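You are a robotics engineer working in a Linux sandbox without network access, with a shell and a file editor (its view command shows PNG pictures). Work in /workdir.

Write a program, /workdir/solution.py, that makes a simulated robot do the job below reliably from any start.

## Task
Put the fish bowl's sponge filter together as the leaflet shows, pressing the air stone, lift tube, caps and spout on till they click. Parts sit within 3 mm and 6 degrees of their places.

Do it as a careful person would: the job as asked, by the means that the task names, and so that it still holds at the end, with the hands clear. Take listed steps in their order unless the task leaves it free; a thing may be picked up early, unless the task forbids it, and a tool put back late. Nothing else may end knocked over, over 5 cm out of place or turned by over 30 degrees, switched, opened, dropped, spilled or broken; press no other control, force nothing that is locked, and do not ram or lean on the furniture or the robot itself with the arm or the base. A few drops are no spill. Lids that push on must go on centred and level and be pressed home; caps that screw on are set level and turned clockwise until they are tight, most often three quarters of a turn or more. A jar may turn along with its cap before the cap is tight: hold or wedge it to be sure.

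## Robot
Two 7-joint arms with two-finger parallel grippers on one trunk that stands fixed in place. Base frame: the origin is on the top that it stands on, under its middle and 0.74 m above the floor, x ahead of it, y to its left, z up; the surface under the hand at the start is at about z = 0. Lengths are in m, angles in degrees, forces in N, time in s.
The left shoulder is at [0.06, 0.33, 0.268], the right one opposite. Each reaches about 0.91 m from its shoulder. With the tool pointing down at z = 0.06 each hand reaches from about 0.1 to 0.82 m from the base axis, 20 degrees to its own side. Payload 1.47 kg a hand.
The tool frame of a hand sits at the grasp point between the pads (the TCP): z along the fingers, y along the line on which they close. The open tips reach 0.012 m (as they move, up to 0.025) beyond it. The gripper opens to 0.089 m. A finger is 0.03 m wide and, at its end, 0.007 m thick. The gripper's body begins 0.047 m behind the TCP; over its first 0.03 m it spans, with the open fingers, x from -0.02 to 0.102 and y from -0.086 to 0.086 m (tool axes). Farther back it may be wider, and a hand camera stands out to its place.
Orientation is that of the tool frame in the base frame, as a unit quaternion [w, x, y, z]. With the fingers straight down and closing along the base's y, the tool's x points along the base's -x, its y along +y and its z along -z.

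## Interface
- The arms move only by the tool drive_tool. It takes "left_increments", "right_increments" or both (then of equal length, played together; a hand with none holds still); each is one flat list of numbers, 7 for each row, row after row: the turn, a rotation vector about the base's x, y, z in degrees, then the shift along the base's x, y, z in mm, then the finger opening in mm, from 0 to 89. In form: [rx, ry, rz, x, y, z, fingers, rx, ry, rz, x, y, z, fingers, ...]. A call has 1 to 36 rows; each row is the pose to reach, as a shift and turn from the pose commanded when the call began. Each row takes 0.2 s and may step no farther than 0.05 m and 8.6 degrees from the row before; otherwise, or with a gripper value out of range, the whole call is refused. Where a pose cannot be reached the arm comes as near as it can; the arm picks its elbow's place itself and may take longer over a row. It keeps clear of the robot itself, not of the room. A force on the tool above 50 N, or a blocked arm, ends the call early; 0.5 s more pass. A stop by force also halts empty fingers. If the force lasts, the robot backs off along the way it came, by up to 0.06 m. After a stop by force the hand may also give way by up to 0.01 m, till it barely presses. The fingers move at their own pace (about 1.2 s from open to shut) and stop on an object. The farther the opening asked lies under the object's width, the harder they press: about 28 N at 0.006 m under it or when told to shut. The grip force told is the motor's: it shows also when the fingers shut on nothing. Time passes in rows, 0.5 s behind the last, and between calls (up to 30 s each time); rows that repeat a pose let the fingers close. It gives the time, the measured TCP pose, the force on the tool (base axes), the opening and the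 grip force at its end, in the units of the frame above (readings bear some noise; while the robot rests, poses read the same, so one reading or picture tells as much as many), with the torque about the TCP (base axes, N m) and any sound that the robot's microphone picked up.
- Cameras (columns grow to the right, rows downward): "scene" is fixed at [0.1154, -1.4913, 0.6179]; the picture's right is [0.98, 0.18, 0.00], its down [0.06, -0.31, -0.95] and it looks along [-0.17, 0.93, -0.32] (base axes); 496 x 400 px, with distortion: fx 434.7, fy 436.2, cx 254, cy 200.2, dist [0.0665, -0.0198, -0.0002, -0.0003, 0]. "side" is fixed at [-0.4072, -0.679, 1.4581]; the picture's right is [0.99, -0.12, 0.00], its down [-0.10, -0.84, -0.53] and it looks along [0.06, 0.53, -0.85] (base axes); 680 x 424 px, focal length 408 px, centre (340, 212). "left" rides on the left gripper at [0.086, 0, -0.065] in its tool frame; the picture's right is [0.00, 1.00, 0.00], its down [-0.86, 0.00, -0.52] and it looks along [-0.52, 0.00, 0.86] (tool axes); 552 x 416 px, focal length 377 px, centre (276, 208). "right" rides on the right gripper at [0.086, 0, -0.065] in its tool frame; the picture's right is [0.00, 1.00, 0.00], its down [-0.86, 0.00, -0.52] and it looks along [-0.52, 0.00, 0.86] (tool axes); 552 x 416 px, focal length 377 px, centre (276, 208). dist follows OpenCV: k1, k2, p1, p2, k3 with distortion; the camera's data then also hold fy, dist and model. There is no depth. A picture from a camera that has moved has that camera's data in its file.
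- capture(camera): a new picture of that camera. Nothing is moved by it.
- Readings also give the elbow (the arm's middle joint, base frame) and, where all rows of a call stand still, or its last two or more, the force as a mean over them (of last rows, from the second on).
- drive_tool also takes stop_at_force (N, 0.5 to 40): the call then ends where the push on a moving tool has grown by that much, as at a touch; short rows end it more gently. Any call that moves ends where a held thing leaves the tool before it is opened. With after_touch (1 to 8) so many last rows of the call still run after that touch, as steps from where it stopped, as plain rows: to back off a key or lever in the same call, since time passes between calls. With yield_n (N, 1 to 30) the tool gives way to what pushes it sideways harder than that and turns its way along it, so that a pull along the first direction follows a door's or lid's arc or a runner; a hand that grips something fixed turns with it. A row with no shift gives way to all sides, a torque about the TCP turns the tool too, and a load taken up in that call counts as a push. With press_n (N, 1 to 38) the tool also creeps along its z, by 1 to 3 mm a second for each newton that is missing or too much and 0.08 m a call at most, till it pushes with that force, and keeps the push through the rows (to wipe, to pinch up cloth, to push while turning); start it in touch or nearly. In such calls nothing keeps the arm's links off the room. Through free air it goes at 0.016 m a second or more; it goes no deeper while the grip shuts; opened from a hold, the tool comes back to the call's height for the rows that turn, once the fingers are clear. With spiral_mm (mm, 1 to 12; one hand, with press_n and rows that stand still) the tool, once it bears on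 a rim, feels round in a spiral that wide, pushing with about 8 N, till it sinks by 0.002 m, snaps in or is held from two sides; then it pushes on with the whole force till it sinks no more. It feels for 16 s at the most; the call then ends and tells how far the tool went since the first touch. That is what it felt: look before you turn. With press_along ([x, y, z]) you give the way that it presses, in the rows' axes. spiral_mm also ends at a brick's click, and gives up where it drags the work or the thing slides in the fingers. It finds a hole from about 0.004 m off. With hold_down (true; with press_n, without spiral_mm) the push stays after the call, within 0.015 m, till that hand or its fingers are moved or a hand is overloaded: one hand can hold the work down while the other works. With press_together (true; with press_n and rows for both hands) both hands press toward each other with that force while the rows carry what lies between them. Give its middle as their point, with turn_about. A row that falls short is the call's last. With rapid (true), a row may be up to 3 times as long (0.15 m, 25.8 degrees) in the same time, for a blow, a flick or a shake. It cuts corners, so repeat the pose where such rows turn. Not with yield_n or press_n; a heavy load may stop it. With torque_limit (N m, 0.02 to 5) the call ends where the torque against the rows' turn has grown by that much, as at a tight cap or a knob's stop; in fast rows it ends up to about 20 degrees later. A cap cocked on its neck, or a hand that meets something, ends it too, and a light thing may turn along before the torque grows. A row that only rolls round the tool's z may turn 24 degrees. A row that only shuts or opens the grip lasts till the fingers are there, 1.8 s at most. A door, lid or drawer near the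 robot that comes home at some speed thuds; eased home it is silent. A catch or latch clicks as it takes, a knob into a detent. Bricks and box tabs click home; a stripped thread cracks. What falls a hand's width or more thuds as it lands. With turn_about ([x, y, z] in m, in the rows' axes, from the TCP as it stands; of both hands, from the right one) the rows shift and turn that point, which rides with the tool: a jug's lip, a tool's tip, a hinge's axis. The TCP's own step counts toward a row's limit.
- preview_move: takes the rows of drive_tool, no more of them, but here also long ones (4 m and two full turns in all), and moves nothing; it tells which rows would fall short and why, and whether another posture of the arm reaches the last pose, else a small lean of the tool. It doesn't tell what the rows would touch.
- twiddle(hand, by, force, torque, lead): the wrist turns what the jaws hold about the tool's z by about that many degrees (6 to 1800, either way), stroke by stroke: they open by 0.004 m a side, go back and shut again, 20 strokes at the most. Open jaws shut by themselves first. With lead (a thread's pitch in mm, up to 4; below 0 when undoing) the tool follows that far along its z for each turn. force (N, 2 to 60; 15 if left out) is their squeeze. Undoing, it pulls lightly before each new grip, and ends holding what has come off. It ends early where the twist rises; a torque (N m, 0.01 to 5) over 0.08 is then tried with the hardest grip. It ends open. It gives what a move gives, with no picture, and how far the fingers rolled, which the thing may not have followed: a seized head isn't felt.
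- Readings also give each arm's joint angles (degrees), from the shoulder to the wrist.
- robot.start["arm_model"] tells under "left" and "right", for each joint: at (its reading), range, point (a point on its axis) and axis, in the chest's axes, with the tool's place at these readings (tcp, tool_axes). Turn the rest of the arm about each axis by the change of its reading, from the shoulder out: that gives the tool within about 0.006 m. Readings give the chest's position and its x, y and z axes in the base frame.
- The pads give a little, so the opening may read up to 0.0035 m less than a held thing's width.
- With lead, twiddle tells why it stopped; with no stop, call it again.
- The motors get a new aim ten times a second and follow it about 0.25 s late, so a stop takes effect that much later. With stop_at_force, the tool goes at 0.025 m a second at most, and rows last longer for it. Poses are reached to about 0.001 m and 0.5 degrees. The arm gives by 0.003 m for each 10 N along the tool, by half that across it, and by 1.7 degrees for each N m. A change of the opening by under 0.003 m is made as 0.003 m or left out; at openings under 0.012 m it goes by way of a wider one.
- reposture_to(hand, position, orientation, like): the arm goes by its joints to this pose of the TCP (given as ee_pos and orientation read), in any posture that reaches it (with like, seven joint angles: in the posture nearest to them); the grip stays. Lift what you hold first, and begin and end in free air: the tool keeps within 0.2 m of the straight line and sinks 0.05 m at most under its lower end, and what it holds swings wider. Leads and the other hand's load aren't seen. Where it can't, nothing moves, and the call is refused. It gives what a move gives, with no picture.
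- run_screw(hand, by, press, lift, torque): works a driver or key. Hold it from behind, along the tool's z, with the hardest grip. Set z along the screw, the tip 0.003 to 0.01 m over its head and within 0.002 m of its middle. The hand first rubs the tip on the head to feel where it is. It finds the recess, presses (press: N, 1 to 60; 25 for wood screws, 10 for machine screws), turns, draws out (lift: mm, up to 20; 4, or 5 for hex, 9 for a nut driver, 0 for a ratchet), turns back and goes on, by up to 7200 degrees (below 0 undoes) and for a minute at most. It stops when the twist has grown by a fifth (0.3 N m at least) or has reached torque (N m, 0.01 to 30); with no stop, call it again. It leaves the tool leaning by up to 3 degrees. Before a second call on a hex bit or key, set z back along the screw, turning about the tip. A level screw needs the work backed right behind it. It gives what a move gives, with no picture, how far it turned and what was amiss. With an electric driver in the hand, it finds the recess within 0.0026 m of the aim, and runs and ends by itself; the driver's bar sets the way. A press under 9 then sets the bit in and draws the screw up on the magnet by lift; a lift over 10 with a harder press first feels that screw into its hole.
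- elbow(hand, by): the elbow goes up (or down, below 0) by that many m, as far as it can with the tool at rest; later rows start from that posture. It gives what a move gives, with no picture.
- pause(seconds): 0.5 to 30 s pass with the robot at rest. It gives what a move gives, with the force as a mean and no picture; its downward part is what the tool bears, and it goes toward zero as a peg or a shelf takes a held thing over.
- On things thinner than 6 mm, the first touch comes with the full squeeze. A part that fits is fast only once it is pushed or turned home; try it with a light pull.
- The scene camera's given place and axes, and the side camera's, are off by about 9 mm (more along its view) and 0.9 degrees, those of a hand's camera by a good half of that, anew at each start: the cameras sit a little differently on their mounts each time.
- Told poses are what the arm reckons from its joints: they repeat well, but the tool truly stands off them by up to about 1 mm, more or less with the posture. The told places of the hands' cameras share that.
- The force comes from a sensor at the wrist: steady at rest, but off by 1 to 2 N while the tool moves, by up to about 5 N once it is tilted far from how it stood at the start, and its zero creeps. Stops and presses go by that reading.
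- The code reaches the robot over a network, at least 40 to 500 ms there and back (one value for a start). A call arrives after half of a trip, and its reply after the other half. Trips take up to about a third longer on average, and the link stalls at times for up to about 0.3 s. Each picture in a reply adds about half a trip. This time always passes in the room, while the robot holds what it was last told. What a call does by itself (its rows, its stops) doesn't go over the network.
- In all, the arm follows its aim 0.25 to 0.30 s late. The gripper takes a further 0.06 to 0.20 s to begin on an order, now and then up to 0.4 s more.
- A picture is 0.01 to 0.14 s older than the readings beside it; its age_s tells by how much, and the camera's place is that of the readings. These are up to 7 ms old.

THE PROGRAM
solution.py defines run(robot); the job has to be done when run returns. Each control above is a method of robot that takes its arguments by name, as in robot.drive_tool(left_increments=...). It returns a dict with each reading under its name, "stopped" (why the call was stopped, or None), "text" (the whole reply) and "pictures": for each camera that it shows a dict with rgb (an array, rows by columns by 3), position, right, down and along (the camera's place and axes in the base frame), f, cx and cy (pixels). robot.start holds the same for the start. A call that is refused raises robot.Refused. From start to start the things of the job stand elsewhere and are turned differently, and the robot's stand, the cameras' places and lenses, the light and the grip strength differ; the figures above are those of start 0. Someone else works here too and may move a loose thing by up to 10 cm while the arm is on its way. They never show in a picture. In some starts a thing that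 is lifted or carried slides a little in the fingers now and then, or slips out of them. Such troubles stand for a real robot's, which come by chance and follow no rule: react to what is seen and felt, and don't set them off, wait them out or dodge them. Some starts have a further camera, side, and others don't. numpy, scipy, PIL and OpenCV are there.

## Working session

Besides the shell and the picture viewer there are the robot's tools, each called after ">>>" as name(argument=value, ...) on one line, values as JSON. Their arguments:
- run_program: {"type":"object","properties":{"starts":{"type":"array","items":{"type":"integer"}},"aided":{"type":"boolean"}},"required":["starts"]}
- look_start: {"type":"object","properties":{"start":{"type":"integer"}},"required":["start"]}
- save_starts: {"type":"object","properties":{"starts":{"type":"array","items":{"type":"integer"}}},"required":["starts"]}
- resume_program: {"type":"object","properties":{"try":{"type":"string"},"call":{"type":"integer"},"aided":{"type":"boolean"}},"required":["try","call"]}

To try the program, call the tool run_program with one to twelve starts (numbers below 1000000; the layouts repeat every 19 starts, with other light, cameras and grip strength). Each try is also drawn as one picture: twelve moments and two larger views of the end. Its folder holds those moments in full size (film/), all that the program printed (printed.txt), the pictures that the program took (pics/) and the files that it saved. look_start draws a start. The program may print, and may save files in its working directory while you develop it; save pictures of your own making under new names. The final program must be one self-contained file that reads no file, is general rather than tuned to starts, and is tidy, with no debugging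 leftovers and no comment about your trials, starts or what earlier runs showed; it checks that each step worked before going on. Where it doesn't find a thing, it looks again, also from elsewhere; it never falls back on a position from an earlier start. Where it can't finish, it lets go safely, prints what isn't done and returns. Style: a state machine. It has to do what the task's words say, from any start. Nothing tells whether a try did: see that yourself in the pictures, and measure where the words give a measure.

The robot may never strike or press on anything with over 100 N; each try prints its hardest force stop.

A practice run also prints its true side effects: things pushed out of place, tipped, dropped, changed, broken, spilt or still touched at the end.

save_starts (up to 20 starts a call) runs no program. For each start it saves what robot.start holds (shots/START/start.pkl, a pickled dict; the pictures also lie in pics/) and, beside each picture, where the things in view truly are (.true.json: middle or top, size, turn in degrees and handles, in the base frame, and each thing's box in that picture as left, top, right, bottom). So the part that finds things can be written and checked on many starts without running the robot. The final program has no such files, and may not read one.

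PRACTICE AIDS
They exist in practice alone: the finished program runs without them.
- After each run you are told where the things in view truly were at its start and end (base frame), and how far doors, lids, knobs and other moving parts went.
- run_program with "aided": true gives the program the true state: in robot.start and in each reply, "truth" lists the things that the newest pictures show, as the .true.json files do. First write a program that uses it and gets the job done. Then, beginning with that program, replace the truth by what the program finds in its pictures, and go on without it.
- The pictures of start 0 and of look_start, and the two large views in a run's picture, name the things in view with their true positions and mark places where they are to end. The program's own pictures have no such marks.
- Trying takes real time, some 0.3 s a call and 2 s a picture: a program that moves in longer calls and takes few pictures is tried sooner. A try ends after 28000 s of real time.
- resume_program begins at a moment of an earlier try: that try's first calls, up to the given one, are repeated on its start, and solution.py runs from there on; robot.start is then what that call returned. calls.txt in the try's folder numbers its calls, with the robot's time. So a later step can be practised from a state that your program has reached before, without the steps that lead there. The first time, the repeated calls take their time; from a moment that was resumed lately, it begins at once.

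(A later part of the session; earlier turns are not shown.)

>>> run_program(starts=[106,112,113,114,115,116,117,118,119,120,121,122], aided=true)

```text
start 106: the program ran to its end; ended at 1090 s after 590 calls; force stops 0; side effects: none; picture: runs/038_start106/film.png
truly, at the start (base frame, m): strainer tube middle [0.365, 0.13, 0.055], turned -90.0 degrees; coarse filter sponge middle [0.342, 0.249, 0.025], turned 89.0 degrees; fine filter sponge middle [0.405, -0.216, 0.025], turned 159.0 degrees; strainer tube middle [0.305, 0.13, 0.055], turned -90.0 degrees; coarse filter sponge middle [0.203, 0.204, 0.025], turned -7.0 degrees; fine filter sponge middle [0.238, -0.146, 0.025], turned 51.0 degrees; air stone middle [0.36, 0.191, 0.014], turned -22.0 degrees; lift tube middle [0.365, -0.08, 0.058], turned -90.0 degrees; filter spout middle [0.227, -0.249, 0.014], turned -143.0 degrees; strainer cap middle [0.307, -0.166, 0.016], turned 46.0 degrees; strainer cap middle [0.291, 0.251, 0.016], turned 1.0 degrees; filter leaflet middle [0.539, 0.052, 0.133], turned -91.0 degrees; filter foot middle [0.336, 0.025, 0.028], turned -90.0 degrees; candle cup middle [0.39, 0.345, 0.026], turned -90.0 degrees; candle cup middle [0.31, 0.345, 0.026], turned -90.0 degrees; beige work board middle [0.31, 0.025, 0.014], turned -90.0 degrees
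truly, at the end (base frame, m): strainer tube middle [0.331, -0.008, 0.061], turned -8.0 degrees; coarse filter sponge middle [0.331, 0.059, 0.051], turned 13.0 degrees; fine filter sponge middle [0.331, -0.008, 0.082], turned 71.0 degrees; strainer tube middle [0.331, 0.059, 0.061], turned 3.0 degrees; coarse filter sponge middle [0.331, -0.008, 0.051], turned -152.0 degrees; fine filter sponge middle [0.331, 0.059, 0.082], turned -58.0 degrees; lift tube middle [0.331, 0.025, 0.082], turned 89.0 degrees; filter spout middle [0.322, 0.025, 0.137], turned -90.0 degrees; strainer cap middle [0.331, -0.008, 0.105], turned -59.0 degrees; strainer cap middle [0.331, 0.059, 0.105], turned -104.0 degrees; crystal ball middle [0.23, 0.83, 0.028], turned -90.0 degrees; pink candle middle [0.22, 0.588, 0.059], turned -90.0 degrees; crystal ball middle [0.31, 0.83, 0.028], turned -90.0 degrees; green candle middle [0.22, 0.543, 0.059], turned -90.0 degrees; crystal ball middle [0.39, 0.83, 0.028], turned -90.0 degrees; dark green work board middle [0.31, 0.625, 0.005], turned -90.0 degrees
air stone fitted
lift tube fitted
strainer tube fitted
strainer tube fitted
coarse sponge fitted
pick: the hand was stopped as it rose
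coarse sponge fitted
fine sponge fitted
fine sponge fitted
cap fitted
cap fitted
spout fitted
the filter is put together

start 112: the program ran to its end; ended at 1008 s after 559 calls; force stops 0; side effects: none; picture: runs/038_start112/film.png
truly, at the start (base frame, m): strainer tube middle [0.415, 0.23, 0.055], turned -90.0 degrees; coarse filter sponge middle [0.229, 0.282, 0.02], turned -28.0 degrees; fine filter sponge middle [0.416, -0.117, 0.025], turned 28.0 degrees; strainer tube middle [0.355, 0.23, 0.055], turned -90.0 degrees; coarse filter sponge middle [0.292, 0.159, 0.025], turned 32.0 degrees; fine filter sponge middle [0.275, 0.081, 0.025], turned 134.0 degrees; air stone middle [0.337, -0.027, 0.014], turned -119.0 degrees; lift tube middle [0.415, 0.02, 0.058], turned -90.0 degrees; filter spout middle [0.269, 0.002, 0.023], turned 28.0 degrees; strainer cap middle [0.31, 0.26, 0.016], turned -80.0 degrees; strainer cap middle [0.446, 0.289, 0.016], turned -178.0 degrees; filter leaflet middle [0.597, 0.137, 0.133], turned -93.0 degrees; filter foot middle [0.386, 0.125, 0.028], turned -90.0 degrees; candle cup middle [0.36, 0.445, 0.026], turned -90.0 degrees; candle cup middle [0.44, 0.445, 0.026], turned -90.0 degrees; candle cup middle [0.28, 0.445, 0.026], turned -90.0 degrees
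truly, at the end (base frame, m): strainer tube middle [0.378, 0.092, 0.061], turned -29.0 degrees; coarse filter sponge middle [0.378, 0.092, 0.051], turned -100.0 degrees; fine filter sponge middle [0.379, 0.092, 0.082], turned -169.0 degrees; strainer tube middle [0.379, 0.16, 0.061], turned -8.0 degrees; coarse filter sponge middle [0.379, 0.161, 0.051], turned -72.0 degrees; fine filter sponge middle [0.379, 0.161, 0.082], turned 28.0 degrees; lift tube middle [0.378, 0.126, 0.082], turned 67.0 degrees; filter spout middle [0.37, 0.126, 0.137], turned -91.0 degrees; strainer cap middle [0.379, 0.16, 0.105], turned -16.0 degrees; strainer cap middle [0.378, 0.092, 0.105], turned -161.0 degrees; pink candle middle [0.27, 0.688, 0.059], turned -90.0 degrees; green candle middle [0.27, 0.643, 0.059], turned -90.0 degrees; cream candle middle [0.27, 0.598, 0.059], turned -90.0 degrees; crystal ball middle [0.28, 0.93, 0.028], turned -90.0 degrees; candle block middle [0.27, 0.643, 0.022], turned -90.0 degrees; dark green work board middle [0.36, 0.725, 0.005], turned -90.0 degrees
air stone fitted
lift tube fitted
strainer tube fitted
strainer tube fitted
coarse sponge fitted
coarse sponge fitted
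fine sponge fitted
fine sponge fitted
cap fitted
cap fitted
spout fitted
the filter is put together

start 113: the program ran to its end; ended at 792 s after 483 calls; force stops 0; side effects: none; picture: runs/038_start113/film.png
truly, at the start (base frame, m): strainer tube middle [0.415, 0.08, 0.055], turned -90.0 degrees; coarse filter sponge middle [0.271, 0.086, 0.025], turned -128.0 degrees; fine filter sponge middle [0.4, -0.187, 0.025], turned -15.0 degrees; strainer tube middle [0.355, 0.08, 0.055], turned -90.0 degrees; coarse filter sponge middle [0.354, 0.231, 0.025], turned -24.0 degrees; fine filter sponge middle [0.269, -0.213, 0.025], turned -116.0 degrees; air stone middle [0.306, -0.068, 0.014], turned -109.0 degrees; lift tube middle [0.415, -0.13, 0.058], turned -90.0 degrees; filter spout middle [0.281, -0.109, 0.023], turned 61.0 degrees; strainer cap middle [0.443, 0.248, 0.016], turned 88.0 degrees; strainer cap middle [0.459, 0.076, 0.016], turned -6.0 degrees; candle cup middle [0.44, 0.295, 0.026], turned -90.0 degrees; candle cup middle [0.36, 0.295, 0.026], turned -90.0 degrees; candle cup middle [0.28, 0.295, 0.026], turned -90.0 degrees; drip dish middle [0.45, 0.37, 0.016], turned -90.0 degrees; drip dish middle [0.365, 0.37, 0.016], turned -90.0 degrees
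truly, at the end (base frame, m): strainer tube middle [0.38, -0.059, 0.061], turned -14.0 degrees; coarse filter sponge middle [0.381, 0.009, 0.051], turned 61.0 degrees; fine filter sponge middle [0.381, 0.009, 0.082], turned -104.0 degrees; strainer tube middle [0.381, 0.009, 0.061], turned 166.0 degrees; coarse filter sponge middle [0.38, -0.059, 0.051], turned -88.0 degrees; fine filter sponge middle [0.38, -0.059, 0.082], turned 140.0 degrees; lift tube middle [0.381, -0.025, 0.082], turned 90.0 degrees; filter spout middle [0.372, -0.025, 0.137], turned -90.0 degrees; strainer cap middle [0.38, -0.059, 0.105], turned 59.0 degrees; strainer cap middle [0.381, 0.009, 0.105], turned -120.0 degrees; crystal ball middle [0.28, 0.78, 0.028], turned -90.0 degrees; crystal ball middle [0.36, 0.78, 0.028], turned -90.0 degrees; pink candle middle [0.27, 0.538, 0.059], turned -90.0 degrees; green candle middle [0.27, 0.493, 0.059], turned -90.0 degrees; crystal ball middle [0.44, 0.78, 0.028], turned -90.0 degrees
air stone fitted
lift tube fitted
strainer tube fitted
strainer tube fitted
coarse sponge fitted
coarse sponge fitted
fine sponge fitted
fine sponge fitted
cap fitted
cap fitted
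spout fitted
the filter is put together

start 114: the program ran to its end; ended at 1051 s after 560 calls; force stops 0; side effects: none; picture: runs/038_start114/film.png
truly, at the start (base frame, m): strainer tube middle [0.365, 0.13, 0.055], turned -90.0 degrees; coarse filter sponge middle [0.265, 0.26, 0.025], turned -8.0 degrees; fine filter sponge middle [0.434, -0.253, 0.016], turned -29.0 degrees; strainer tube middle [0.305, 0.13, 0.055], turned -90.0 degrees; coarse filter sponge middle [0.19, 0.21, 0.022], turned -113.0 degrees; fine filter sponge middle [0.182, 0.002, 0.02], turned 103.0 degrees; air stone middle [0.258, -0.104, 0.014], turned 6.0 degrees; lift tube middle [0.365, -0.08, 0.058], turned -90.0 degrees; filter spout middle [0.169, -0.091, 0.011], turned -115.0 degrees; strainer cap middle [0.328, 0.297, 0.016], turned 123.0 degrees; strainer cap middle [0.248, -0.149, 0.016], turned -167.0 degrees; filter leaflet middle [0.549, 0.078, 0.133], turned -88.0 degrees; filter foot middle [0.336, 0.025, 0.028], turned -90.0 degrees; beige work board middle [0.31, 0.025, 0.014], turned -90.0 degrees; candle cup middle [0.39, 0.345, 0.026], turned -90.0 degrees; candle cup middle [0.31, 0.345, 0.026], turned -90.0 degrees
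truly, at the end (base frame, m): strainer tube middle [0.33, -0.009, 0.061], turned -12.0 degrees; coarse filter sponge middle [0.33, -0.009, 0.051], turned 62.0 degrees; fine filter sponge middle [0.33, 0.06, 0.082], turned 136.0 degrees; strainer tube middle [0.33, 0.059, 0.061], turned 45.0 degrees; coarse filter sponge middle [0.33, 0.059, 0.051], turned 2.0 degrees; fine filter sponge middle [0.33, -0.009, 0.082], turned 8.0 degrees; air stone middle [0.33, 0.025, 0.052], turned -119.0 degrees; lift tube middle [0.33, 0.025, 0.082], turned 91.0 degrees; filter spout middle [0.322, 0.025, 0.137], turned -89.0 degrees; strainer cap middle [0.33, -0.009, 0.105], turned 109.0 degrees; strainer cap middle [0.33, 0.059, 0.105], turned 88.0 degrees; crystal ball middle [0.23, 0.83, 0.028], turned -90.0 degrees; pink candle middle [0.22, 0.588, 0.059], turned -90.0 degrees; crystal ball middle [0.31, 0.83, 0.028], turned -90.0 degrees; green candle middle [0.22, 0.543, 0.059], turned -90.0 degrees; crystal ball middle [0.39, 0.83, 0.028], turned -90.0 degrees
air stone fitted
lift tube fitted
strainer tube fitted
strainer tube fitted
coarse sponge fitted
coarse sponge fitted
pick: the grip on the fine sponge is 33 mm wide
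fine sponge fitted
fine sponge fitted
cap fitted
cap fitted
spout fitted
the filter is put together

start 115: the program ran to its end; ended at 986 s after 555 calls; force stops 0; side effects: none; picture: runs/038_start115/film.png
truly, at the start (base frame, m): strainer tube middle [0.415, 0.08, 0.055], turned -90.0 degrees; coarse filter sponge middle [0.342, 0.195, 0.025], turned 54.0 degrees; fine filter sponge middle [0.447, -0.189, 0.025], turned -9.0 degrees; strainer tube middle [0.355, 0.08, 0.055], turned -90.0 degrees; coarse filter sponge middle [0.264, 0.207, 0.025], turned -128.0 degrees; fine filter sponge middle [0.239, -0.265, 0.021], turned 76.0 degrees; air stone middle [0.234, 0.035, 0.005], turned 62.0 degrees; lift tube middle [0.415, -0.13, 0.058], turned -90.0 degrees; filter spout middle [0.278, 0.1, 0.023], turned 58.0 degrees; strainer cap middle [0.267, -0.049, 0.016], turned -71.0 degrees; strainer cap middle [0.311, 0.047, 0.016], turned 78.0 degrees; candle cup middle [0.36, 0.295, 0.026], turned -90.0 degrees; candle cup middle [0.44, 0.295, 0.026], turned -90.0 degrees; candle cup middle [0.28, 0.295, 0.026], turned -90.0 degrees; drip dish middle [0.365, 0.37, 0.016], turned -90.0 degrees; drip dish middle [0.45, 0.37, 0.016], turned -90.0 degrees
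truly, at the end (base frame, m): strainer tube middle [0.38, -0.058, 0.061], turned -14.0 degrees; coarse filter sponge middle [0.381, 0.01, 0.051], turned 151.0 degrees; fine filter sponge middle [0.38, 0.009, 0.082], turned -172.0 degrees; strainer tube middle [0.381, 0.01, 0.061], turned 159.0 degrees; coarse filter sponge middle [0.38, -0.058, 0.051], turned -179.0 degrees; fine filter sponge middle [0.38, -0.058, 0.082], turned -14.0 degrees; lift tube middle [0.38, -0.024, 0.082], turned 87.0 degrees; filter spout middle [0.372, -0.024, 0.137], turned -91.0 degrees; strainer cap middle [0.38, -0.058, 0.105], turned 152.0 degrees; strainer cap middle [0.381, 0.01, 0.105], turned -27.0 degrees; crystal ball middle [0.28, 0.78, 0.028], turned -90.0 degrees; crystal ball middle [0.36, 0.78, 0.028], turned -90.0 degrees; pink candle middle [0.27, 0.538, 0.059], turned -90.0 degrees; green candle middle [0.27, 0.493, 0.059], turned -90.0 degrees; crystal ball middle [0.44, 0.78, 0.028], turned -90.0 degrees
air stone fitted
lift tube fitted
strainer tube fitted
strainer tube fitted
coarse sponge fitted
coarse sponge fitted
fine sponge fitted
fine sponge fitted
cap fitted
cap fitted
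spout fitted
the filter is put together

start 116: the program ran to its end; ended at 980 s after 526 calls; force stops 0; side effects: none; picture: runs/038_start116/film.png
truly, at the start (base frame, m): strainer tube middle [0.315, 0.18, 0.055], turned -90.0 degrees; coarse filter sponge middle [0.17, 0.263, 0.025], turned 6.0 degrees; fine filter sponge middle [0.268, -0.197, 0.021], turned -113.0 degrees; strainer tube middle [0.255, 0.18, 0.055], turned -90.0 degrees; coarse filter sponge middle [0.13, 0.157, 0.02], turned 81.0 degrees; fine filter sponge middle [0.261, -0.043, 0.025], turned -23.0 degrees; air stone middle [0.189, -0.143, 0.014], turned 56.0 degrees; lift tube middle [0.315, -0.03, 0.058], turned -90.0 degrees; filter spout middle [0.188, 0.069, 0.023], turned 68.0 degrees; strainer cap middle [0.131, -0.027, 0.007], turned 120.0 degrees; strainer cap middle [0.362, 0.246, 0.016], turned -106.0 degrees; filter leaflet middle [0.495, 0.071, 0.133], turned -90.0 degrees; second window handle middle [0.679, 0.356, 0.537], turned to 0.0 degrees (shut 0.0, open 90.0); candle cup middle [0.34, 0.395, 0.026], turned -90.0 degrees; filter foot middle [0.286, 0.075, 0.028], turned -90.0 degrees; candle cup middle [0.26, 0.395, 0.026], turned -90.0 degrees
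truly, at the end (base frame, m): strainer tube middle [0.28, 0.042, 0.061], turned -171.0 degrees; coarse filter sponge middle [0.281, 0.041, 0.051], turned -44.0 degrees; fine filter sponge middle [0.28, 0.041, 0.082], turned 102.0 degrees; strainer tube middle [0.28, 0.109, 0.061], turned 153.0 degrees; coarse filter sponge middle [0.281, 0.11, 0.051], turned 162.0 degrees; fine filter sponge middle [0.28, 0.11, 0.082], turned 113.0 degrees; lift tube middle [0.28, 0.076, 0.082], turned 179.0 degrees; filter spout middle [0.272, 0.076, 0.137], turned -90.0 degrees; strainer cap middle [0.28, 0.042, 0.105], turned 31.0 degrees; strainer cap middle [0.28, 0.109, 0.105], turned 149.0 degrees; pink candle middle [0.17, 0.638, 0.059], turned -90.0 degrees; crystal ball middle [0.18, 0.88, 0.028], turned -90.0 degrees; crystal ball middle [0.26, 0.88, 0.028], turned -90.0 degrees; green candle middle [0.17, 0.593, 0.059], turned -90.0 degrees; candle holder base middle [0.3, 0.675, 0.105], turned -90.0 degrees; dark green work board middle [0.26, 0.675, 0.005], turned -90.0 degrees
truly, parts that move: second window handle turns from 0 (shut) to 90 (open) degrees: 0 at the start, 0 to 0 on the way, 0 at the end
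air stone fitted
lift tube fitted
strainer tube fitted
strainer tube fitted
coarse sponge fitted
coarse sponge fitted
fine sponge fitted
fine sponge fitted
cap fitted
cap fitted
spout fitted
the filter is put together

start 117: the program ran to its end; ended at 988 s after 567 calls; force stops 0; side effects: none; picture: runs/038_start117/film.png
truly, at the start (base frame, m): strainer tube middle [0.315, 0.08, 0.055], turned -90.0 degrees; coarse filter sponge middle [0.356, 0.241, 0.025], turned -101.0 degrees; fine filter sponge middle [0.309, -0.307, 0.02], turned 136.0 degrees; strainer tube middle [0.255, 0.08, 0.055], turned -90.0 degrees; coarse filter sponge middle [0.197, 0.184, 0.025], turned -101.0 degrees; fine filter sponge middle [0.13, -0.056, 0.02], turned -142.0 degrees; air stone middle [0.264, -0.234, 0.014], turned 9.0 degrees; lift tube middle [0.315, -0.13, 0.058], turned -90.0 degrees; filter spout middle [0.24, -0.131, 0.023], turned -111.0 degrees; strainer cap middle [0.13, 0.018, 0.007], turned -55.0 degrees; strainer cap middle [0.18, -0.163, 0.016], turned -167.0 degrees; filter leaflet middle [0.5, -0.072, 0.133], turned -88.0 degrees; filter foot middle [0.286, -0.025, 0.028], turned -90.0 degrees; beige work board middle [0.26, -0.025, 0.014], turned -90.0 degrees; candle cup middle [0.34, 0.295, 0.026], turned -90.0 degrees; candle cup middle [0.26, 0.295, 0.026], turned -90.0 degrees
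truly, at the end (base frame, m): strainer tube middle [0.28, -0.059, 0.061], turned -18.0 degrees; coarse filter sponge middle [0.28, -0.059, 0.051], turned -133.0 degrees; fine filter sponge middle [0.279, -0.059, 0.082], turned 126.0 degrees; strainer tube middle [0.28, 0.008, 0.061], turned 45.0 degrees; coarse filter sponge middle [0.279, 0.009, 0.051], turned -68.0 degrees; fine filter sponge middle [0.28, 0.009, 0.082], turned -48.0 degrees; air stone middle [0.28, -0.025, 0.052], turned -169.0 degrees; lift tube middle [0.28, -0.025, 0.082], turned 89.0 degrees; filter spout middle [0.271, -0.025, 0.137], turned -90.0 degrees; strainer cap middle [0.28, 0.008, 0.105], turned 15.0 degrees; strainer cap middle [0.28, -0.059, 0.105], turned -90.0 degrees; crystal ball middle [0.18, 0.78, 0.028], turned -90.0 degrees; crystal ball middle [0.26, 0.78, 0.028], turned -90.0 degrees; crystal ball middle [0.34, 0.78, 0.028], turned -90.0 degrees; pink candle middle [0.17, 0.538, 0.059], turned -90.0 degrees; green candle middle [0.17, 0.493, 0.059], turned -90.0 degrees
air stone fitted
lift tube fitted
strainer tube fitted
strainer tube fitted
coarse sponge fitted
coarse sponge fitted
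fine sponge fitted
fine sponge fitted
align: the cap is far out of line with its seat
cap fitted
cap fitted
inspect: the spout is not where it was seen
spout fitted
the filter is put together

start 118: the program ran to its end; ended at 912 s after 527 calls; force stops 0; side effects: none; picture: runs/038_start118/film.png
truly, at the start (base frame, m): strainer tube middle [0.315, 0.18, 0.055], turned -90.0 degrees; coarse filter sponge middle [0.333, 0.301, 0.025], turned -151.0 degrees; fine filter sponge middle [0.326, -0.104, 0.025], turned -109.0 degrees; strainer tube middle [0.255, 0.18, 0.055], turned -90.0 degrees; coarse filter sponge middle [0.218, 0.282, 0.025], turned 111.0 degrees; fine filter sponge middle [0.22, -0.152, 0.025], turned -38.0 degrees; air stone middle [0.162, -0.072, 0.014], turned -11.0 degrees; lift tube middle [0.315, -0.03, 0.058], turned -90.0 degrees; filter spout middle [0.128, -0.045, 0.011], turned -79.0 degrees; strainer cap middle [0.171, 0.166, 0.016], turned -112.0 degrees; strainer cap middle [0.145, 0.113, 0.013], turned -171.0 degrees; candle cup middle [0.34, 0.395, 0.026], turned -90.0 degrees; drip dish middle [0.35, 0.47, 0.016], turned -90.0 degrees; filter leaflet middle [0.5, 0.131, 0.133], turned -88.0 degrees; second window handle middle [0.679, 0.356, 0.537], turned to 0.0 degrees (shut 0.0, open 90.0); candle cup middle [0.26, 0.395, 0.026], turned -90.0 degrees
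truly, at the end (base frame, m): strainer tube middle [0.281, 0.042, 0.061], turned -171.0 degrees; coarse filter sponge middle [0.281, 0.042, 0.051], turned -168.0 degrees; fine filter sponge middle [0.281, 0.11, 0.082], turned -107.0 degrees; strainer tube middle [0.28, 0.109, 0.061], turned 174.0 degrees; coarse filter sponge middle [0.281, 0.11, 0.051], turned -88.0 degrees; fine filter sponge middle [0.281, 0.042, 0.082], turned -147.0 degrees; lift tube middle [0.281, 0.076, 0.082], turned -149.0 degrees; filter spout middle [0.272, 0.075, 0.137], turned -88.0 degrees; strainer cap middle [0.28, 0.109, 0.105], turned 122.0 degrees; strainer cap middle [0.281, 0.042, 0.105], turned -48.0 degrees; pink candle middle [0.17, 0.638, 0.059], turned -90.0 degrees; crystal ball middle [0.18, 0.88, 0.028], turned -90.0 degrees; crystal ball middle [0.26, 0.88, 0.028], turned -90.0 degrees; green candle middle [0.17, 0.593, 0.059], turned -90.0 degrees; candle holder base middle [0.3, 0.675, 0.105], turned -90.0 degrees; dark green work board middle [0.26, 0.675, 0.005], turned -90.0 degrees
truly, parts that move: second window handle turns from 0 (shut) to 90 (open) degrees: 0 at the start, 0 to 0 on the way, 0 at the end
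air stone fitted
lift tube fitted
strainer tube fitted
strainer tube fitted
coarse sponge fitted
coarse sponge fitted
fine sponge fitted
fine sponge fitted
cap fitted
cap fitted
spout fitted
the filter is put together

start 119: the program ran to its end; ended at 1089 s after 618 calls; force stops 0; side effects: none; picture: runs/038_start119/film.png
truly, at the start (base frame, m): strainer tube middle [0.365, 0.13, 0.055], turned -90.0 degrees; coarse filter sponge middle [0.369, 0.198, 0.025], turned 91.0 degrees; fine filter sponge middle [0.418, -0.254, 0.02], turned 49.0 degrees; strainer tube middle [0.305, 0.13, 0.055], turned -90.0 degrees; coarse filter sponge middle [0.246, 0.283, 0.025], turned -9.0 degrees; fine filter sponge middle [0.182, -0.092, 0.02], turned -132.0 degrees; air stone middle [0.301, -0.209, 0.014], turned -139.0 degrees; lift tube middle [0.365, -0.08, 0.058], turned -90.0 degrees; filter spout middle [0.242, -0.01, 0.023], turned 127.0 degrees; strainer cap middle [0.218, 0.142, 0.016], turned -179.0 degrees; strainer cap middle [0.4, 0.297, 0.012], turned 63.0 degrees; candle cup middle [0.39, 0.345, 0.026], turned -90.0 degrees; filter leaflet middle [0.552, 0.01, 0.133], turned -91.0 degrees; candle cup middle [0.31, 0.345, 0.026], turned -90.0 degrees; filter foot middle [0.336, 0.025, 0.028], turned -90.0 degrees; beige work board middle [0.31, 0.025, 0.014], turned -90.0 degrees
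truly, at the end (base frame, m): strainer tube middle [0.329, -0.008, 0.061], turned -14.0 degrees; coarse filter sponge middle [0.33, 0.06, 0.051], turned -116.0 degrees; fine filter sponge middle [0.329, -0.008, 0.082], turned -98.0 degrees; strainer tube middle [0.33, 0.06, 0.061], turned 4.0 degrees; coarse filter sponge middle [0.329, -0.008, 0.051], turned 32.0 degrees; fine filter sponge middle [0.33, 0.06, 0.082], turned -44.0 degrees; lift tube middle [0.33, 0.026, 0.082], turned 89.0 degrees; filter spout middle [0.321, 0.026, 0.137], turned -90.0 degrees; strainer cap middle [0.33, 0.06, 0.105], turned 74.0 degrees; strainer cap middle [0.329, -0.008, 0.105], turned 96.0 degrees; crystal ball middle [0.23, 0.83, 0.028], turned -90.0 degrees; crystal ball middle [0.31, 0.83, 0.028], turned -90.0 degrees; pink candle middle [0.22, 0.588, 0.059], turned -90.0 degrees; green candle middle [0.22, 0.543, 0.059], turned -90.0 degrees; crystal ball middle [0.39, 0.83, 0.028], turned -90.0 degrees; dark green work board middle [0.31, 0.625, 0.005], turned -90.0 degrees
air stone fitted
lift tube fitted
strainer tube fitted
strainer tube fitted
pick: the grip on the coarse sponge is 33 mm wide
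coarse sponge fitted
coarse sponge fitted
fine sponge fitted
fine sponge fitted
cap fitted
cap fitted
spout fitted
the filter is put together

start 120: the program ran to its end; ended at 778 s after 484 calls; force stops 0; side effects: none; picture: runs/038_start120/film.png
truly, at the start (base frame, m): strainer tube middle [0.415, 0.13, 0.055], turned -90.0 degrees; coarse filter sponge middle [0.382, 0.283, 0.025], turned 142.0 degrees; fine filter sponge middle [0.484, -0.245, 0.02], turned -44.0 degrees; strainer tube middle [0.355, 0.13, 0.055], turned -90.0 degrees; coarse filter sponge middle [0.272, 0.223, 0.025], turned 162.0 degrees; fine filter sponge middle [0.23, 0.121, 0.02], turned -151.0 degrees; air stone middle [0.257, -0.252, 0.005], turned 91.0 degrees; lift tube middle [0.415, -0.08, 0.058], turned -90.0 degrees; filter spout middle [0.302, 0.001, 0.023], turned -165.0 degrees; strainer cap middle [0.462, 0.163, 0.016], turned 40.0 degrees; filter leaflet middle [0.604, 0.048, 0.133], turned -87.0 degrees; candle cup middle [0.44, 0.345, 0.026], turned -90.0 degrees; filter foot middle [0.386, 0.025, 0.028], turned -90.0 degrees; candle cup middle [0.36, 0.345, 0.026], turned -90.0 degrees; beige work board middle [0.36, 0.025, 0.014], turned -90.0 degrees; drip dish middle [0.45, 0.42, 0.016], turned -90.0 degrees
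truly, at the end (base frame, m): strainer tube middle [0.379, -0.008, 0.061], turned -26.0 degrees; coarse filter sponge middle [0.379, -0.007, 0.051], turned 149.0 degrees; fine filter sponge middle [0.379, -0.007, 0.082], turned 76.0 degrees; strainer tube middle [0.379, 0.06, 0.061], turned 166.0 degrees; coarse filter sponge middle [0.379, 0.061, 0.051], turned 90.0 degrees; fine filter sponge middle [0.379, 0.061, 0.082], turned -62.0 degrees; air stone middle [0.379, 0.026, 0.052], turned -151.0 degrees; lift tube middle [0.379, 0.026, 0.082], turned 90.0 degrees; filter spout middle [0.371, 0.026, 0.137], turned -90.0 degrees; strainer cap middle [0.379, -0.008, 0.105], turned -149.0 degrees; strainer cap middle [0.379, 0.06, 0.105], turned -64.0 degrees; crystal ball middle [0.28, 0.83, 0.028], turned -90.0 degrees; crystal ball middle [0.36, 0.83, 0.028], turned -90.0 degrees; dark green work board middle [0.36, 0.625, 0.005], turned -90.0 degrees; candle holder base middle [0.4, 0.625, 0.105], turned -90.0 degrees
air stone fitted
lift tube fitted
strainer tube fitted
strainer tube fitted
coarse sponge fitted
coarse sponge fitted
fine sponge fitted
fine sponge fitted
cap fitted
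cap fitted
spout fitted
the filter is put together

start 121: the program ran to its end; ended at 1839 s after 1021 calls; force stops 0; side effects: none; picture: runs/038_start121/film.png
truly, at the start (base frame, m): strainer tube middle [0.415, 0.23, 0.055], turned -90.0 degrees; coarse filter sponge middle [0.227, 0.361, 0.02], turned 95.0 degrees; fine filter sponge middle [0.369, -0.131, 0.025], turned -118.0 degrees; strainer tube middle [0.355, 0.23, 0.055], turned -90.0 degrees; coarse filter sponge middle [0.369, 0.35, 0.025], turned 95.0 degrees; fine filter sponge middle [0.231, 0.191, 0.02], turned 26.0 degrees; air stone middle [0.485, 0.283, 0.005], turned -65.0 degrees; lift tube middle [0.415, 0.02, 0.058], turned -90.0 degrees; filter spout middle [0.219, -0.093, 0.011], turned -92.0 degrees; strainer cap middle [0.3, 0.107, 0.016], turned 86.0 degrees; strainer cap middle [0.468, 0.35, 0.016], turned -158.0 degrees; candle cup middle [0.44, 0.445, 0.026], turned -90.0 degrees; drip dish middle [0.45, 0.52, 0.016], turned -90.0 degrees; filter leaflet middle [0.595, 0.125, 0.133], turned -90.0 degrees; candle cup middle [0.36, 0.445, 0.026], turned -90.0 degrees; drip dish middle [0.365, 0.52, 0.016], turned -90.0 degrees
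truly, at the end (base frame, m): strainer tube middle [0.383, 0.092, 0.061], turned 168.0 degrees; coarse filter sponge middle [0.382, 0.092, 0.051], turned 60.0 degrees; fine filter sponge middle [0.383, 0.092, 0.082], turned 143.0 degrees; strainer tube middle [0.395, 0.159, 0.079], turned -177.0 degrees; coarse filter sponge middle [0.394, 0.159, 0.069], turned -172.0 degrees; fine filter sponge middle [0.394, 0.159, 0.1], turned -44.0 degrees; lift tube middle [0.382, 0.125, 0.082], turned 95.0 degrees; filter spout middle [0.219, -0.093, 0.011], turned -92.0 degrees; strainer cap middle [0.342, -0.093, 0.016], turned -104.0 degrees; strainer cap middle [0.339, -0.038, 0.016], turned 30.0 degrees; pink candle middle [0.27, 0.688, 0.059], turned -90.0 degrees; green candle middle [0.27, 0.643, 0.059], turned -90.0 degrees; cream candle middle [0.27, 0.598, 0.059], turned -90.0 degrees; crystal ball middle [0.28, 0.93, 0.028], turned -90.0 degrees; candle block middle [0.27, 0.643, 0.022], turned -90.0 degrees; dark green work board middle [0.36, 0.725, 0.005], turned -90.0 degrees
set_down: something is on the spot that looked free
recover: the air stone is no longer between the fingers
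air stone fitted
lift tube fitted
strainer tube fitted
strainer tube fitted
coarse sponge fitted
inspect: the right arm was stopped on its way
coarse sponge fitted
align: the right arm was stopped on its way
recover: the fine sponge is no longer between the fingers
fine sponge fitted
fine sponge fitted
align: the right arm was stopped on its way
recover: the cap is no longer between the fingers
thread: the cap does not go on
align: the cap is far out of line with its seat
thread: the cap does not go on
thread: the cap does not go on
align: the filter is not where it was
thread: the cap does not go on
thread: the cap does not go on
thread: the cap does not go on
thread: the cap does not go on
thread: the cap does not go on
thread: the cap does not go on
thread: the cap does not go on
thread: the cap does not go on
set_down: something is on the spot that looked free
recover: the cap is no longer between the fingers
align: the filter is not where it was
align: the filter is not where it was
align: the filter is not where it was
align: the filter is not where it was
thread: the cap does not go on
thread: the cap does not go on
thread: the cap does not go on
thread: the cap does not go on
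thread: the cap does not go on
thread: the cap does not go on
thread: the cap does not go on
align: the filter is not where it was
align: the filter is not where it was
thread: the cap does not go on
not done: cap, cap, spout

start 122: the program ran to its end; ended at 940 s after 537 calls; force stops 0; side effects: none; picture: runs/038_start122/film.png
truly, at the start (base frame, m): strainer tube middle [0.415, 0.13, 0.055], turned -90.0 degrees; coarse filter sponge middle [0.305, -0.033, 0.025], turned -8.0 degrees; fine filter sponge middle [0.453, -0.133, 0.025], turned 51.0 degrees; strainer tube middle [0.355, 0.13, 0.055], turned -90.0 degrees; coarse filter sponge middle [0.379, 0.195, 0.025], turned -36.0 degrees; fine filter sponge middle [0.253, -0.196, 0.025], turned 129.0 degrees; air stone middle [0.231, 0.018, 0.005], turned -50.0 degrees; lift tube middle [0.415, -0.08, 0.058], turned -90.0 degrees; filter spout middle [0.366, -0.26, 0.011], turned 45.0 degrees; strainer cap middle [0.262, 0.069, 0.016], turned 19.0 degrees; strainer cap middle [0.243, 0.149, 0.013], turned -113.0 degrees; candle cup middle [0.44, 0.345, 0.026], turned -90.0 degrees; candle cup middle [0.36, 0.345, 0.026], turned -90.0 degrees; filter leaflet middle [0.603, 0.022, 0.133], turned -88.0 degrees; filter foot middle [0.386, 0.025, 0.028], turned -90.0 degrees; candle cup middle [0.28, 0.345, 0.026], turned -90.0 degrees
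truly, at the end (base frame, m): strainer tube middle [0.381, -0.009, 0.061], turned -27.0 degrees; coarse filter sponge middle [0.381, 0.059, 0.051], turned -145.0 degrees; fine filter sponge middle [0.381, 0.059, 0.082], turned -56.0 degrees; strainer tube middle [0.38, 0.059, 0.061], turned 166.0 degrees; coarse filter sponge middle [0.38, -0.008, 0.051], turned -151.0 degrees; fine filter sponge middle [0.381, -0.008, 0.082], turned 27.0 degrees; lift tube middle [0.381, 0.025, 0.082], turned 92.0 degrees; filter spout middle [0.372, 0.025, 0.137], turned -89.0 degrees; strainer cap middle [0.38, 0.059, 0.105], turned -148.0 degrees; strainer cap middle [0.381, -0.009, 0.105], turned 152.0 degrees; crystal ball middle [0.28, 0.83, 0.028], turned -90.0 degrees; crystal ball middle [0.36, 0.83, 0.028], turned -90.0 degrees; candle block middle [0.27, 0.543, 0.022], turned -90.0 degrees; cream candle middle [0.27, 0.498, 0.059], turned -90.0 degrees; dark green work board middle [0.36, 0.625, 0.005], turned -90.0 degrees; crystal ball middle [0.44, 0.83, 0.028], turned -90.0 degrees
air stone fitted
lift tube fitted
strainer tube fitted
strainer tube fitted
coarse sponge fitted
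coarse sponge fitted
fine sponge fitted
fine sponge fitted
cap fitted
cap fitted
spout fitted
the filter is put together
```

```bash
cd /workdir && cp /tmp/final_037.py solution.py && grep -n -E "^[A-Z_]+  \[|TROUBLE" runs/038_start121/log.txt | cut -c1-90 | sed -n '18,85p'
```

```text
68:RECOVER  [t 260 call 116 pic 24 right] air stone
69:SURVEY  [t 260 call 116 pic 24 right] air stone
70:SORT_OUT  [t 270 call 125 pic 27 right] air stone
77:CHOOSE  [t 270 call 125 pic 27 right] air stone
78:INSPECT  [t 270 call 125 pic 27 right] air stone
85:PLAN  [t 295 call 138 pic 31 right] air stone
87:PICK  [t 295 call 138 pic 31 right] air stone
92:ALIGN  [t 328 call 150 pic 32 right] air stone
97:THREAD  [t 333 call 153 pic 33 right] air stone
103:PRESS  [t 341 call 158 pic 33 right] air stone
117:CHECK  [t 360 call 171 pic 33 right] air stone
122:CHOOSE  [t 360 call 172 pic 34 right] air stone
123:INSPECT  [t 360 call 172 pic 34 right] lift tube
127:PLAN  [t 369 call 178 pic 36 right] lift tube
129:PICK  [t 369 call 178 pic 36 right] lift tube
134:ALIGN  [t 390 call 189 pic 37 right] lift tube
141:THREAD  [t 398 call 193 pic 38 right] lift tube
145:PRESS  [t 404 call 196 pic 38 right] lift tube
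167:CHECK  [t 432 call 217 pic 38 right] lift tube
172:PUSH  [t 432 call 218 pic 39 right] lift tube
196:CHECK  [t 469 call 242 pic 39 right] lift tube
201:CHOOSE  [t 469 call 243 pic 40 right] lift tube
202:INSPECT  [t 469 call 243 pic 40 right] strainer tube
206:PLAN  [t 477 call 249 pic 42 right] strainer tube
208:PICK  [t 477 call 249 pic 42 right] strainer tube
213:ALIGN  [t 497 call 258 pic 43 right] strainer tube
220:THREAD  [t 502 call 261 pic 44 right] strainer tube
226:PRESS  [t 510 call 266 pic 44 right] strainer tube
230:CHECK  [t 517 call 269 pic 44 right] strainer tube
235:CHOOSE  [t 517 call 270 pic 45 right] strainer tube
236:INSPECT  [t 517 call 270 pic 45 right] strainer tube
240:PLAN  [t 528 call 277 pic 47 right] strainer tube
242:PICK  [t 528 call 277 pic 47 right] strainer tube
247:ALIGN  [t 556 call 291 pic 48 right] strainer tube
258:THREAD  [t 562 call 294 pic 49 right] strainer tube
264:PRESS  [t 570 call 299 pic 49 right] strainer tube
268:CHECK  [t 577 call 302 pic 49 right] strainer tube
273:CHOOSE  [t 577 call 303 pic 50 right] strainer tube
274:INSPECT  [t 577 call 303 pic 50 right] coarse sponge
278:PLAN  [t 600 call 312 pic 52 left] coarse sponge
280:PICK  [t 600 call 312 pic 52 left] coarse sponge
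285:ALIGN  [t 618 call 320 pic 53 left] coarse sponge
293:THREAD  [t 622 call 323 pic 54 left] coarse sponge
302:PRESS  [t 638 call 331 pic 54 left] coarse sponge
306:CHECK  [t 647 call 334 pic 54 left] coarse sponge
329:CHOOSE  [t 647 call 335 pic 55 left] coarse sponge
330:INSPECT  [t 647 call 335 pic 55 left] coarse sponge
336:  TROUBLE the right arm was stopped on its way
338:RECOVER  [t 662 call 343 pic 55 right] coarse sponge
339:SURVEY  [t 662 call 343 pic 55 right] coarse sponge
340:SORT_OUT  [t 673 call 352 pic 58 right] coarse sponge
343:CHOOSE  [t 673 call 352 pic 58 right] coarse sponge
344:INSPECT  [t 673 call 352 pic 58 right] coarse sponge
348:PLAN  [t 687 call 359 pic 60 right] coarse sponge
350:PICK  [t 687 call 359 pic 60 right] coarse sponge
358:ALIGN  [t 716 call 373 pic 61 right] coarse sponge
371:THREAD  [t 722 call 378 pic 63 right] coarse sponge
380:PRESS  [t 738 call 386 pic 63 right] coarse sponge
385:CHECK  [t 748 call 390 pic 63 right] coarse sponge
408:CHOOSE  [t 748 call 391 pic 64 right] coarse sponge
409:INSPECT  [t 748 call 391 pic 64 right] fine sponge
413:PLAN  [t 757 call 397 pic 66 right] fine sponge
415:PICK  [t 757 call 397 pic 66 right] fine sponge
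420:ALIGN  [t 774 call 406 pic 67 right] fine sponge
422:  TROUBLE the right arm was stopped on its way
425:RECOVER  [t 777 call 408 pic 67 right] fine sponge
434:  TROUBLE the fine sponge is no longer between the fingers
435:RECOVER  [t 777 call 409 pic 68 right] fine sponge
```

```bash
cd /workdir && sed -n '201,233p;278,342p' runs/038_start121/log.txt | sed 's/, /,/g; s/    / /g' | grep -v overlap | cut -c1-200
```

```text
CHOOSE  [t 469 call 243 pic 40 right] lift tube
INSPECT  [t 469 call 243 pic 40 right] strainer tube
 locate strainer tube [354.7,229.6,53.0] tilt 0 worth 0.85
 fit board 1 v [40,41] sup 0.97 d [-1.0,-2.6,-0.0] r [-0.0,-0.0,-0.1]
 truth [([415.0,230.0,55.0],0,-90.0),([355.0,230.0,55.0],0,-90.0)]
PLAN  [t 477 call 249 pic 42 right] strainer tube
 plan right SEAT cost 0.4 g0.0 w14+14 lean 0/0 yaw 0/-90 fall 0 held [-0.0,0.0,40.4] cpu 0.9
PICK  [t 477 call 249 pic 42 right] strainer tube
 fit strainer tube 1 v [42] sup 0.91 d [0.1,0.5,-0.3] r [-0.0,-0.0,-0.0]
   #255 n18 d[-0.1,-0.4,-60.0] {'stop_at_force': 3.0} p [354.7,230.1,94.9] F [-0.8,0.5,0.1] w27.6 g0.1   
   #256 n3 d[0.0,0.0,0.0]  p [354.7,230.0,94.7] F [-0.9,0.5,0.3] w14.1 g16.7   
ALIGN  [t 497 call 258 pic 43 right] strainer tube
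 fit strainer tube 1 v [43] sup 0.70 d [-1.5,0.2,-0.1] r [0.2,1.3,0.0]
 fit strainer tube 1 v [43] sup 0.67 d [-1.4,0.2,-0.1] r [0.2,1.2,0.0]
 fit strainer tube 1 v [43] sup 0.59 d [0.7,0.1,5.1] r [0.3,-5.2,0.0]
 fit foot 3 v [43] sup 0.89 d [-0.8,-0.4,-0.2] r [-0.0,-0.0,-0.0]
 target [380.4,158.5,14.0] held mid [381.6,157.6,97.3]
 truth [([415.0,230.0,55.0],0,-90.0),([382.0,159.0,98.0],1,-180.0)]
THREAD  [t 502 call 261 pic 44 right] strainer tube
   #262 n5 d[-1.5,2.0,-15.8] {'stop_at_force': 5} p [379.8,161.3,122.8] F [-1.4,0.4,0.1] w14.1 g16.5 tip [380.3,159.6,36.9]  
   #263 n2 d[0.0,-1.1,-1.9]  p [380.4,159.6,120.4] F [-1.3,0.3,0.2] w14.1 g16.8 tip [380.9,157.9,34.5]  
   #264 n2 d[-0.6,0.6,0.5]  p [379.1,160.2,120.3] F [-0.9,0.0,0.2] w14.1 g16.6 tip [379.6,158.5,34.4]  
   #265 n2 d[0.7,0.0,0.6]  p [379.8,160.7,121.3] F [-0.9,0.4,0.0] w14.1 g16.1 tip [380.3,159.0,35.4]  
   #266 n10 d[0.0,0.0,-9.4] {'stop_at_force': 6} p [380.3,160.4,112.0] F [-1.0,0.5,0.0] w14.1 g16.5 tip [380.8,158.7,26.1]  
PRESS  [t 510 call 266 pic 44 right] strainer tube
   #267 n10 d[0.0,0.0,-15.1] {'stop_at_force': 5} p [380.2,160.5,100.5] F [-0.9,-0.2,0.5] w14.1 g16.1 tip [380.7,158.8,14.6]  stopped in row 9 (right hand): FORCE tool got
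   #268 n3 d[0.0,0.0,0.0]  p [380.2,160.5,100.6] F [-1.2,-0.2,0.1] w22.8 g0.0 tip [380.7,158.8,14.7]  
   #269 n10 d[-0.3,-0.0,60.0]  p [379.6,160.0,161.4] F [-1.5,0.2,0.1] w22.8 g0.0   
CHECK  [t 517 call 269 pic 44 right] strainer tube
 fit foot 3 v [44] sup 0.89 d [0.4,-0.1,0.4] r [0.0,0.0,0.2]
 fit strainer tube 1 v [44] sup 0.83 d [-0.1,0.1,-0.1] r [-0.5,0.1,-0.0]
PLAN  [t 600 call 312 pic 52 left] coarse sponge
 plan left SEAT cost 0.8 g0.0 w45+14 lean 10/10 yaw 165/-104 fall 0 held [1.5,0.0,24.6] cpu 1.2
PICK  [t 600 call 312 pic 52 left] coarse sponge
 fit coarse sponge 1 v [52] sup 0.83 d [-1.2,0.2,-0.8] r [-0.0,0.0,-0.0]
   #317 n15 d[0.2,-0.2,-44.2] {'stop_at_force': 3.0} p [370.4,349.6,48.2] F [0.3,0.2,0.1] w58.8 g0.1   
   #318 n3 d[0.0,0.0,0.0]  p [370.5,349.4,48.7] F [0.0,0.1,1.7] w35.1 g4.9   
ALIGN  [t 618 call 320 pic 53 left] coarse sponge
 fit coarse sponge 1 v [53] sup 0.82 d [-0.8,0.0,0.4] r [0.0,-1.9,-0.2]
 fit coarse sponge 1 v [53] sup 0.83 d [-0.8,0.0,0.4] r [0.0,-1.9,-0.2]
 fit coarse sponge 1 v [53] sup 0.82 d [-1.0,-0.0,0.7] r [-0.1,-2.4,-0.2]
 fit foot 5 v [53] sup 0.86 d [0.1,-0.7,-0.7] r [-0.0,0.0,0.1]
 fit strainer tube 1 v [53] sup 0.72 d [-0.1,0.2,-0.1] r [-0.2,0.3,-0.0]
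 target [380.7,158.7,34.0] held mid [380.2,158.2,171.6]
 truth [([227.0,361.0,20.0],13,95.0),([381.0,160.0,173.0],1,-176.0)]
THREAD  [t 622 call 323 pic 54 left] coarse sponge
   #324 n12 d[0.4,-0.2,-47.0] {'stop_at_force': 5} p [381.3,160.9,149.2] F [0.3,0.1,0.1] w35.1 g5.2 tip [380.9,158.4,108.3]  
   #325 n10 d[0.0,0.0,-9.3] {'stop_at_force': 4.5} p [381.6,161.2,144.6] F [0.1,0.1,0.8] w35.1 g5.6 tip [381.2,158.7,103.7]  stopped in row 9 (left hand): FORCE tool got
   #326 n4 d[0.0,0.0,3.0]  p [381.6,161.7,147.9] F [0.1,0.1,0.0] w35.1 g4.7 tip [381.2,159.2,107.3]  
   #327 n2 d[-0.9,-0.6,0.7]  p [381.0,160.1,147.8] F [0.3,0.2,0.1] w35.1 g5.4 tip [380.6,157.6,107.2]  
   #328 n2 d[-0.3,1.0,0.8]  p [380.4,161.6,149.3] F [0.3,0.3,0.0] w35.1 g4.9 tip [380.0,159.1,108.7]  
   #329 n2 d[0.3,-0.5,-0.7]  p [380.8,161.2,148.9] F [0.2,0.3,0.2] w35.1 g5.1 tip [380.4,158.7,108.3]  
   #330 n10 d[0.0,0.0,-9.3] {'stop_at_force': 4.5} p [380.9,160.8,144.0] F [0.0,0.1,0.2] w42.3 g22.6 tip [380.4,158.2,103.4]  stopped in row 8 (left hand): FORCE tool got
   #331 n7 d[0.0,0.0,-6.4] {'stop_at_force': 6} p [380.6,161.2,138.2] F [0.0,0.2,0.2] w44.1 g28.0 tip [380.2,158.7,97.6]  
PRESS  [t 638 call 331 pic 54 left] coarse sponge
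   #332 n22 d[0.0,0.0,-66.6] {'stop_at_force': 5} p [380.7,160.8,73.5] F [0.4,0.0,0.7] w44.1 g27.5 tip [380.3,158.3,32.9]  stopped in row 22 (left hand): FORCE tool got
   #333 n3 d[0.0,0.0,0.0]  p [380.7,160.8,73.5] F [0.3,0.1,0.2] w54.0 g0.0 tip [380.3,158.3,32.9]  
   #334 n8 d[-0.2,0.1,44.0]  p [380.5,160.9,116.5] F [0.2,0.3,0.4] w54.0 g0.1   
CHECK  [t 647 call 334 pic 54 left] coarse sponge
 fit foot 5 v [54] sup 0.85 d [0.1,0.2,-0.4] r [-0.0,-0.0,0.1]
 fit coarse sponge 1 v [54] sup 0.94 d [-0.2,1.0,-0.2] r [-2.8,0.6,-0.0]
 fit coarse sponge 1 v [54] sup 0.58 d [-0.2,0.4,0.4] r [2.7,-0.3,-0.0]
 fit coarse sponge 1 v [54] sup 0.44 d [-0.3,0.2,-1.1] r [4.5,-0.6,0.0]
 fit coarse sponge 1 v [54] sup 0.28 d [-0.2,0.5,0.3] r [1.0,-0.1,-0.0]
 fit coarse sponge 1 v [54] sup 0.33 d [-0.5,0.1,-0.7] r [-1.4,0.8,-0.0]
 fit coarse sponge 1 v [54] sup 0.29 d [-0.1,0.2,-0.3] r [4.2,2.0,-0.0]
 fit coarse sponge 1 v [54] sup 0.20 d [0.3,-0.0,0.1] r [2.0,2.7,-0.0]
 fit coarse sponge 1 v [54] sup 0.32 d [-0.2,0.5,0.5] r [-1.5,-2.3,-0.0]
 fit coarse sponge 1 v [54] sup 0.31 d [-0.5,1.5,0.7] r [-2.7,-0.1,-0.0]
 fit coarse sponge 1 v [54] sup 0.43 d [-0.4,0.8,0.8] r [0.9,2.1,-0.0]
 truth [([227.0,361.0,20.0],13,95.0),([381.0,160.0,51.0],0,-177.0)]
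CHOOSE  [t 647 call 335 pic 55 left] coarse sponge
INSPECT  [t 647 call 335 pic 55 left] coarse sponge
   preview (row 32: the arm would meet the other arm; short by 0.01 m and 0.0 degrees; no clear posture reaches the last pose from here; it does with t
   preview (row 35: the arm would meet the other arm; short by 0.018 m and 0.0 degrees; no clear posture reaches the last pose from here; it does with 
   preview (row 35: the arm would meet the other arm; short by 0.018 m and 0.0 degrees; no clear posture reaches the last pose from here; it does with 
   preview (row 1: the arm would meet the robot's body; short by 0.657 m and 0.0 degrees; no clear posture reaches the last pose from here; it does wit
   #343 n36 d[106.2,1124.5,-188.7]  p [237.5,283.1,161.4] F [-1.7,0.5,-0.7] w87.6 g0.1   stopped in row 36 (left hand): the arm was blocked (arm near the other arm); the commanded pose is now the meas
  TROUBLE the right arm was stopped on its way
 truth [([227.0,361.0,20.0],13,95.0),([381.0,160.0,51.0],0,-177.0)]
RECOVER  [t 662 call 343 pic 55 right] coarse sponge
SURVEY  [t 662 call 343 pic 55 right] coarse sponge
SORT_OUT  [t 673 call 352 pic 58 right] coarse sponge
 fit foot 6 v [55,56,57] sup 0.86 d [-0.1,2.0,0.1] r [0.0,-0.0,-0.1]
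 loose [('coarse',[0.23,0.36]),('fine s',[0.37,-0.13]),('fine s',[0.23,0.19]),('spout',[0.22,-0.1]),('cap',[0.47,0.35]),('cap',[0.3,0.11])]
```

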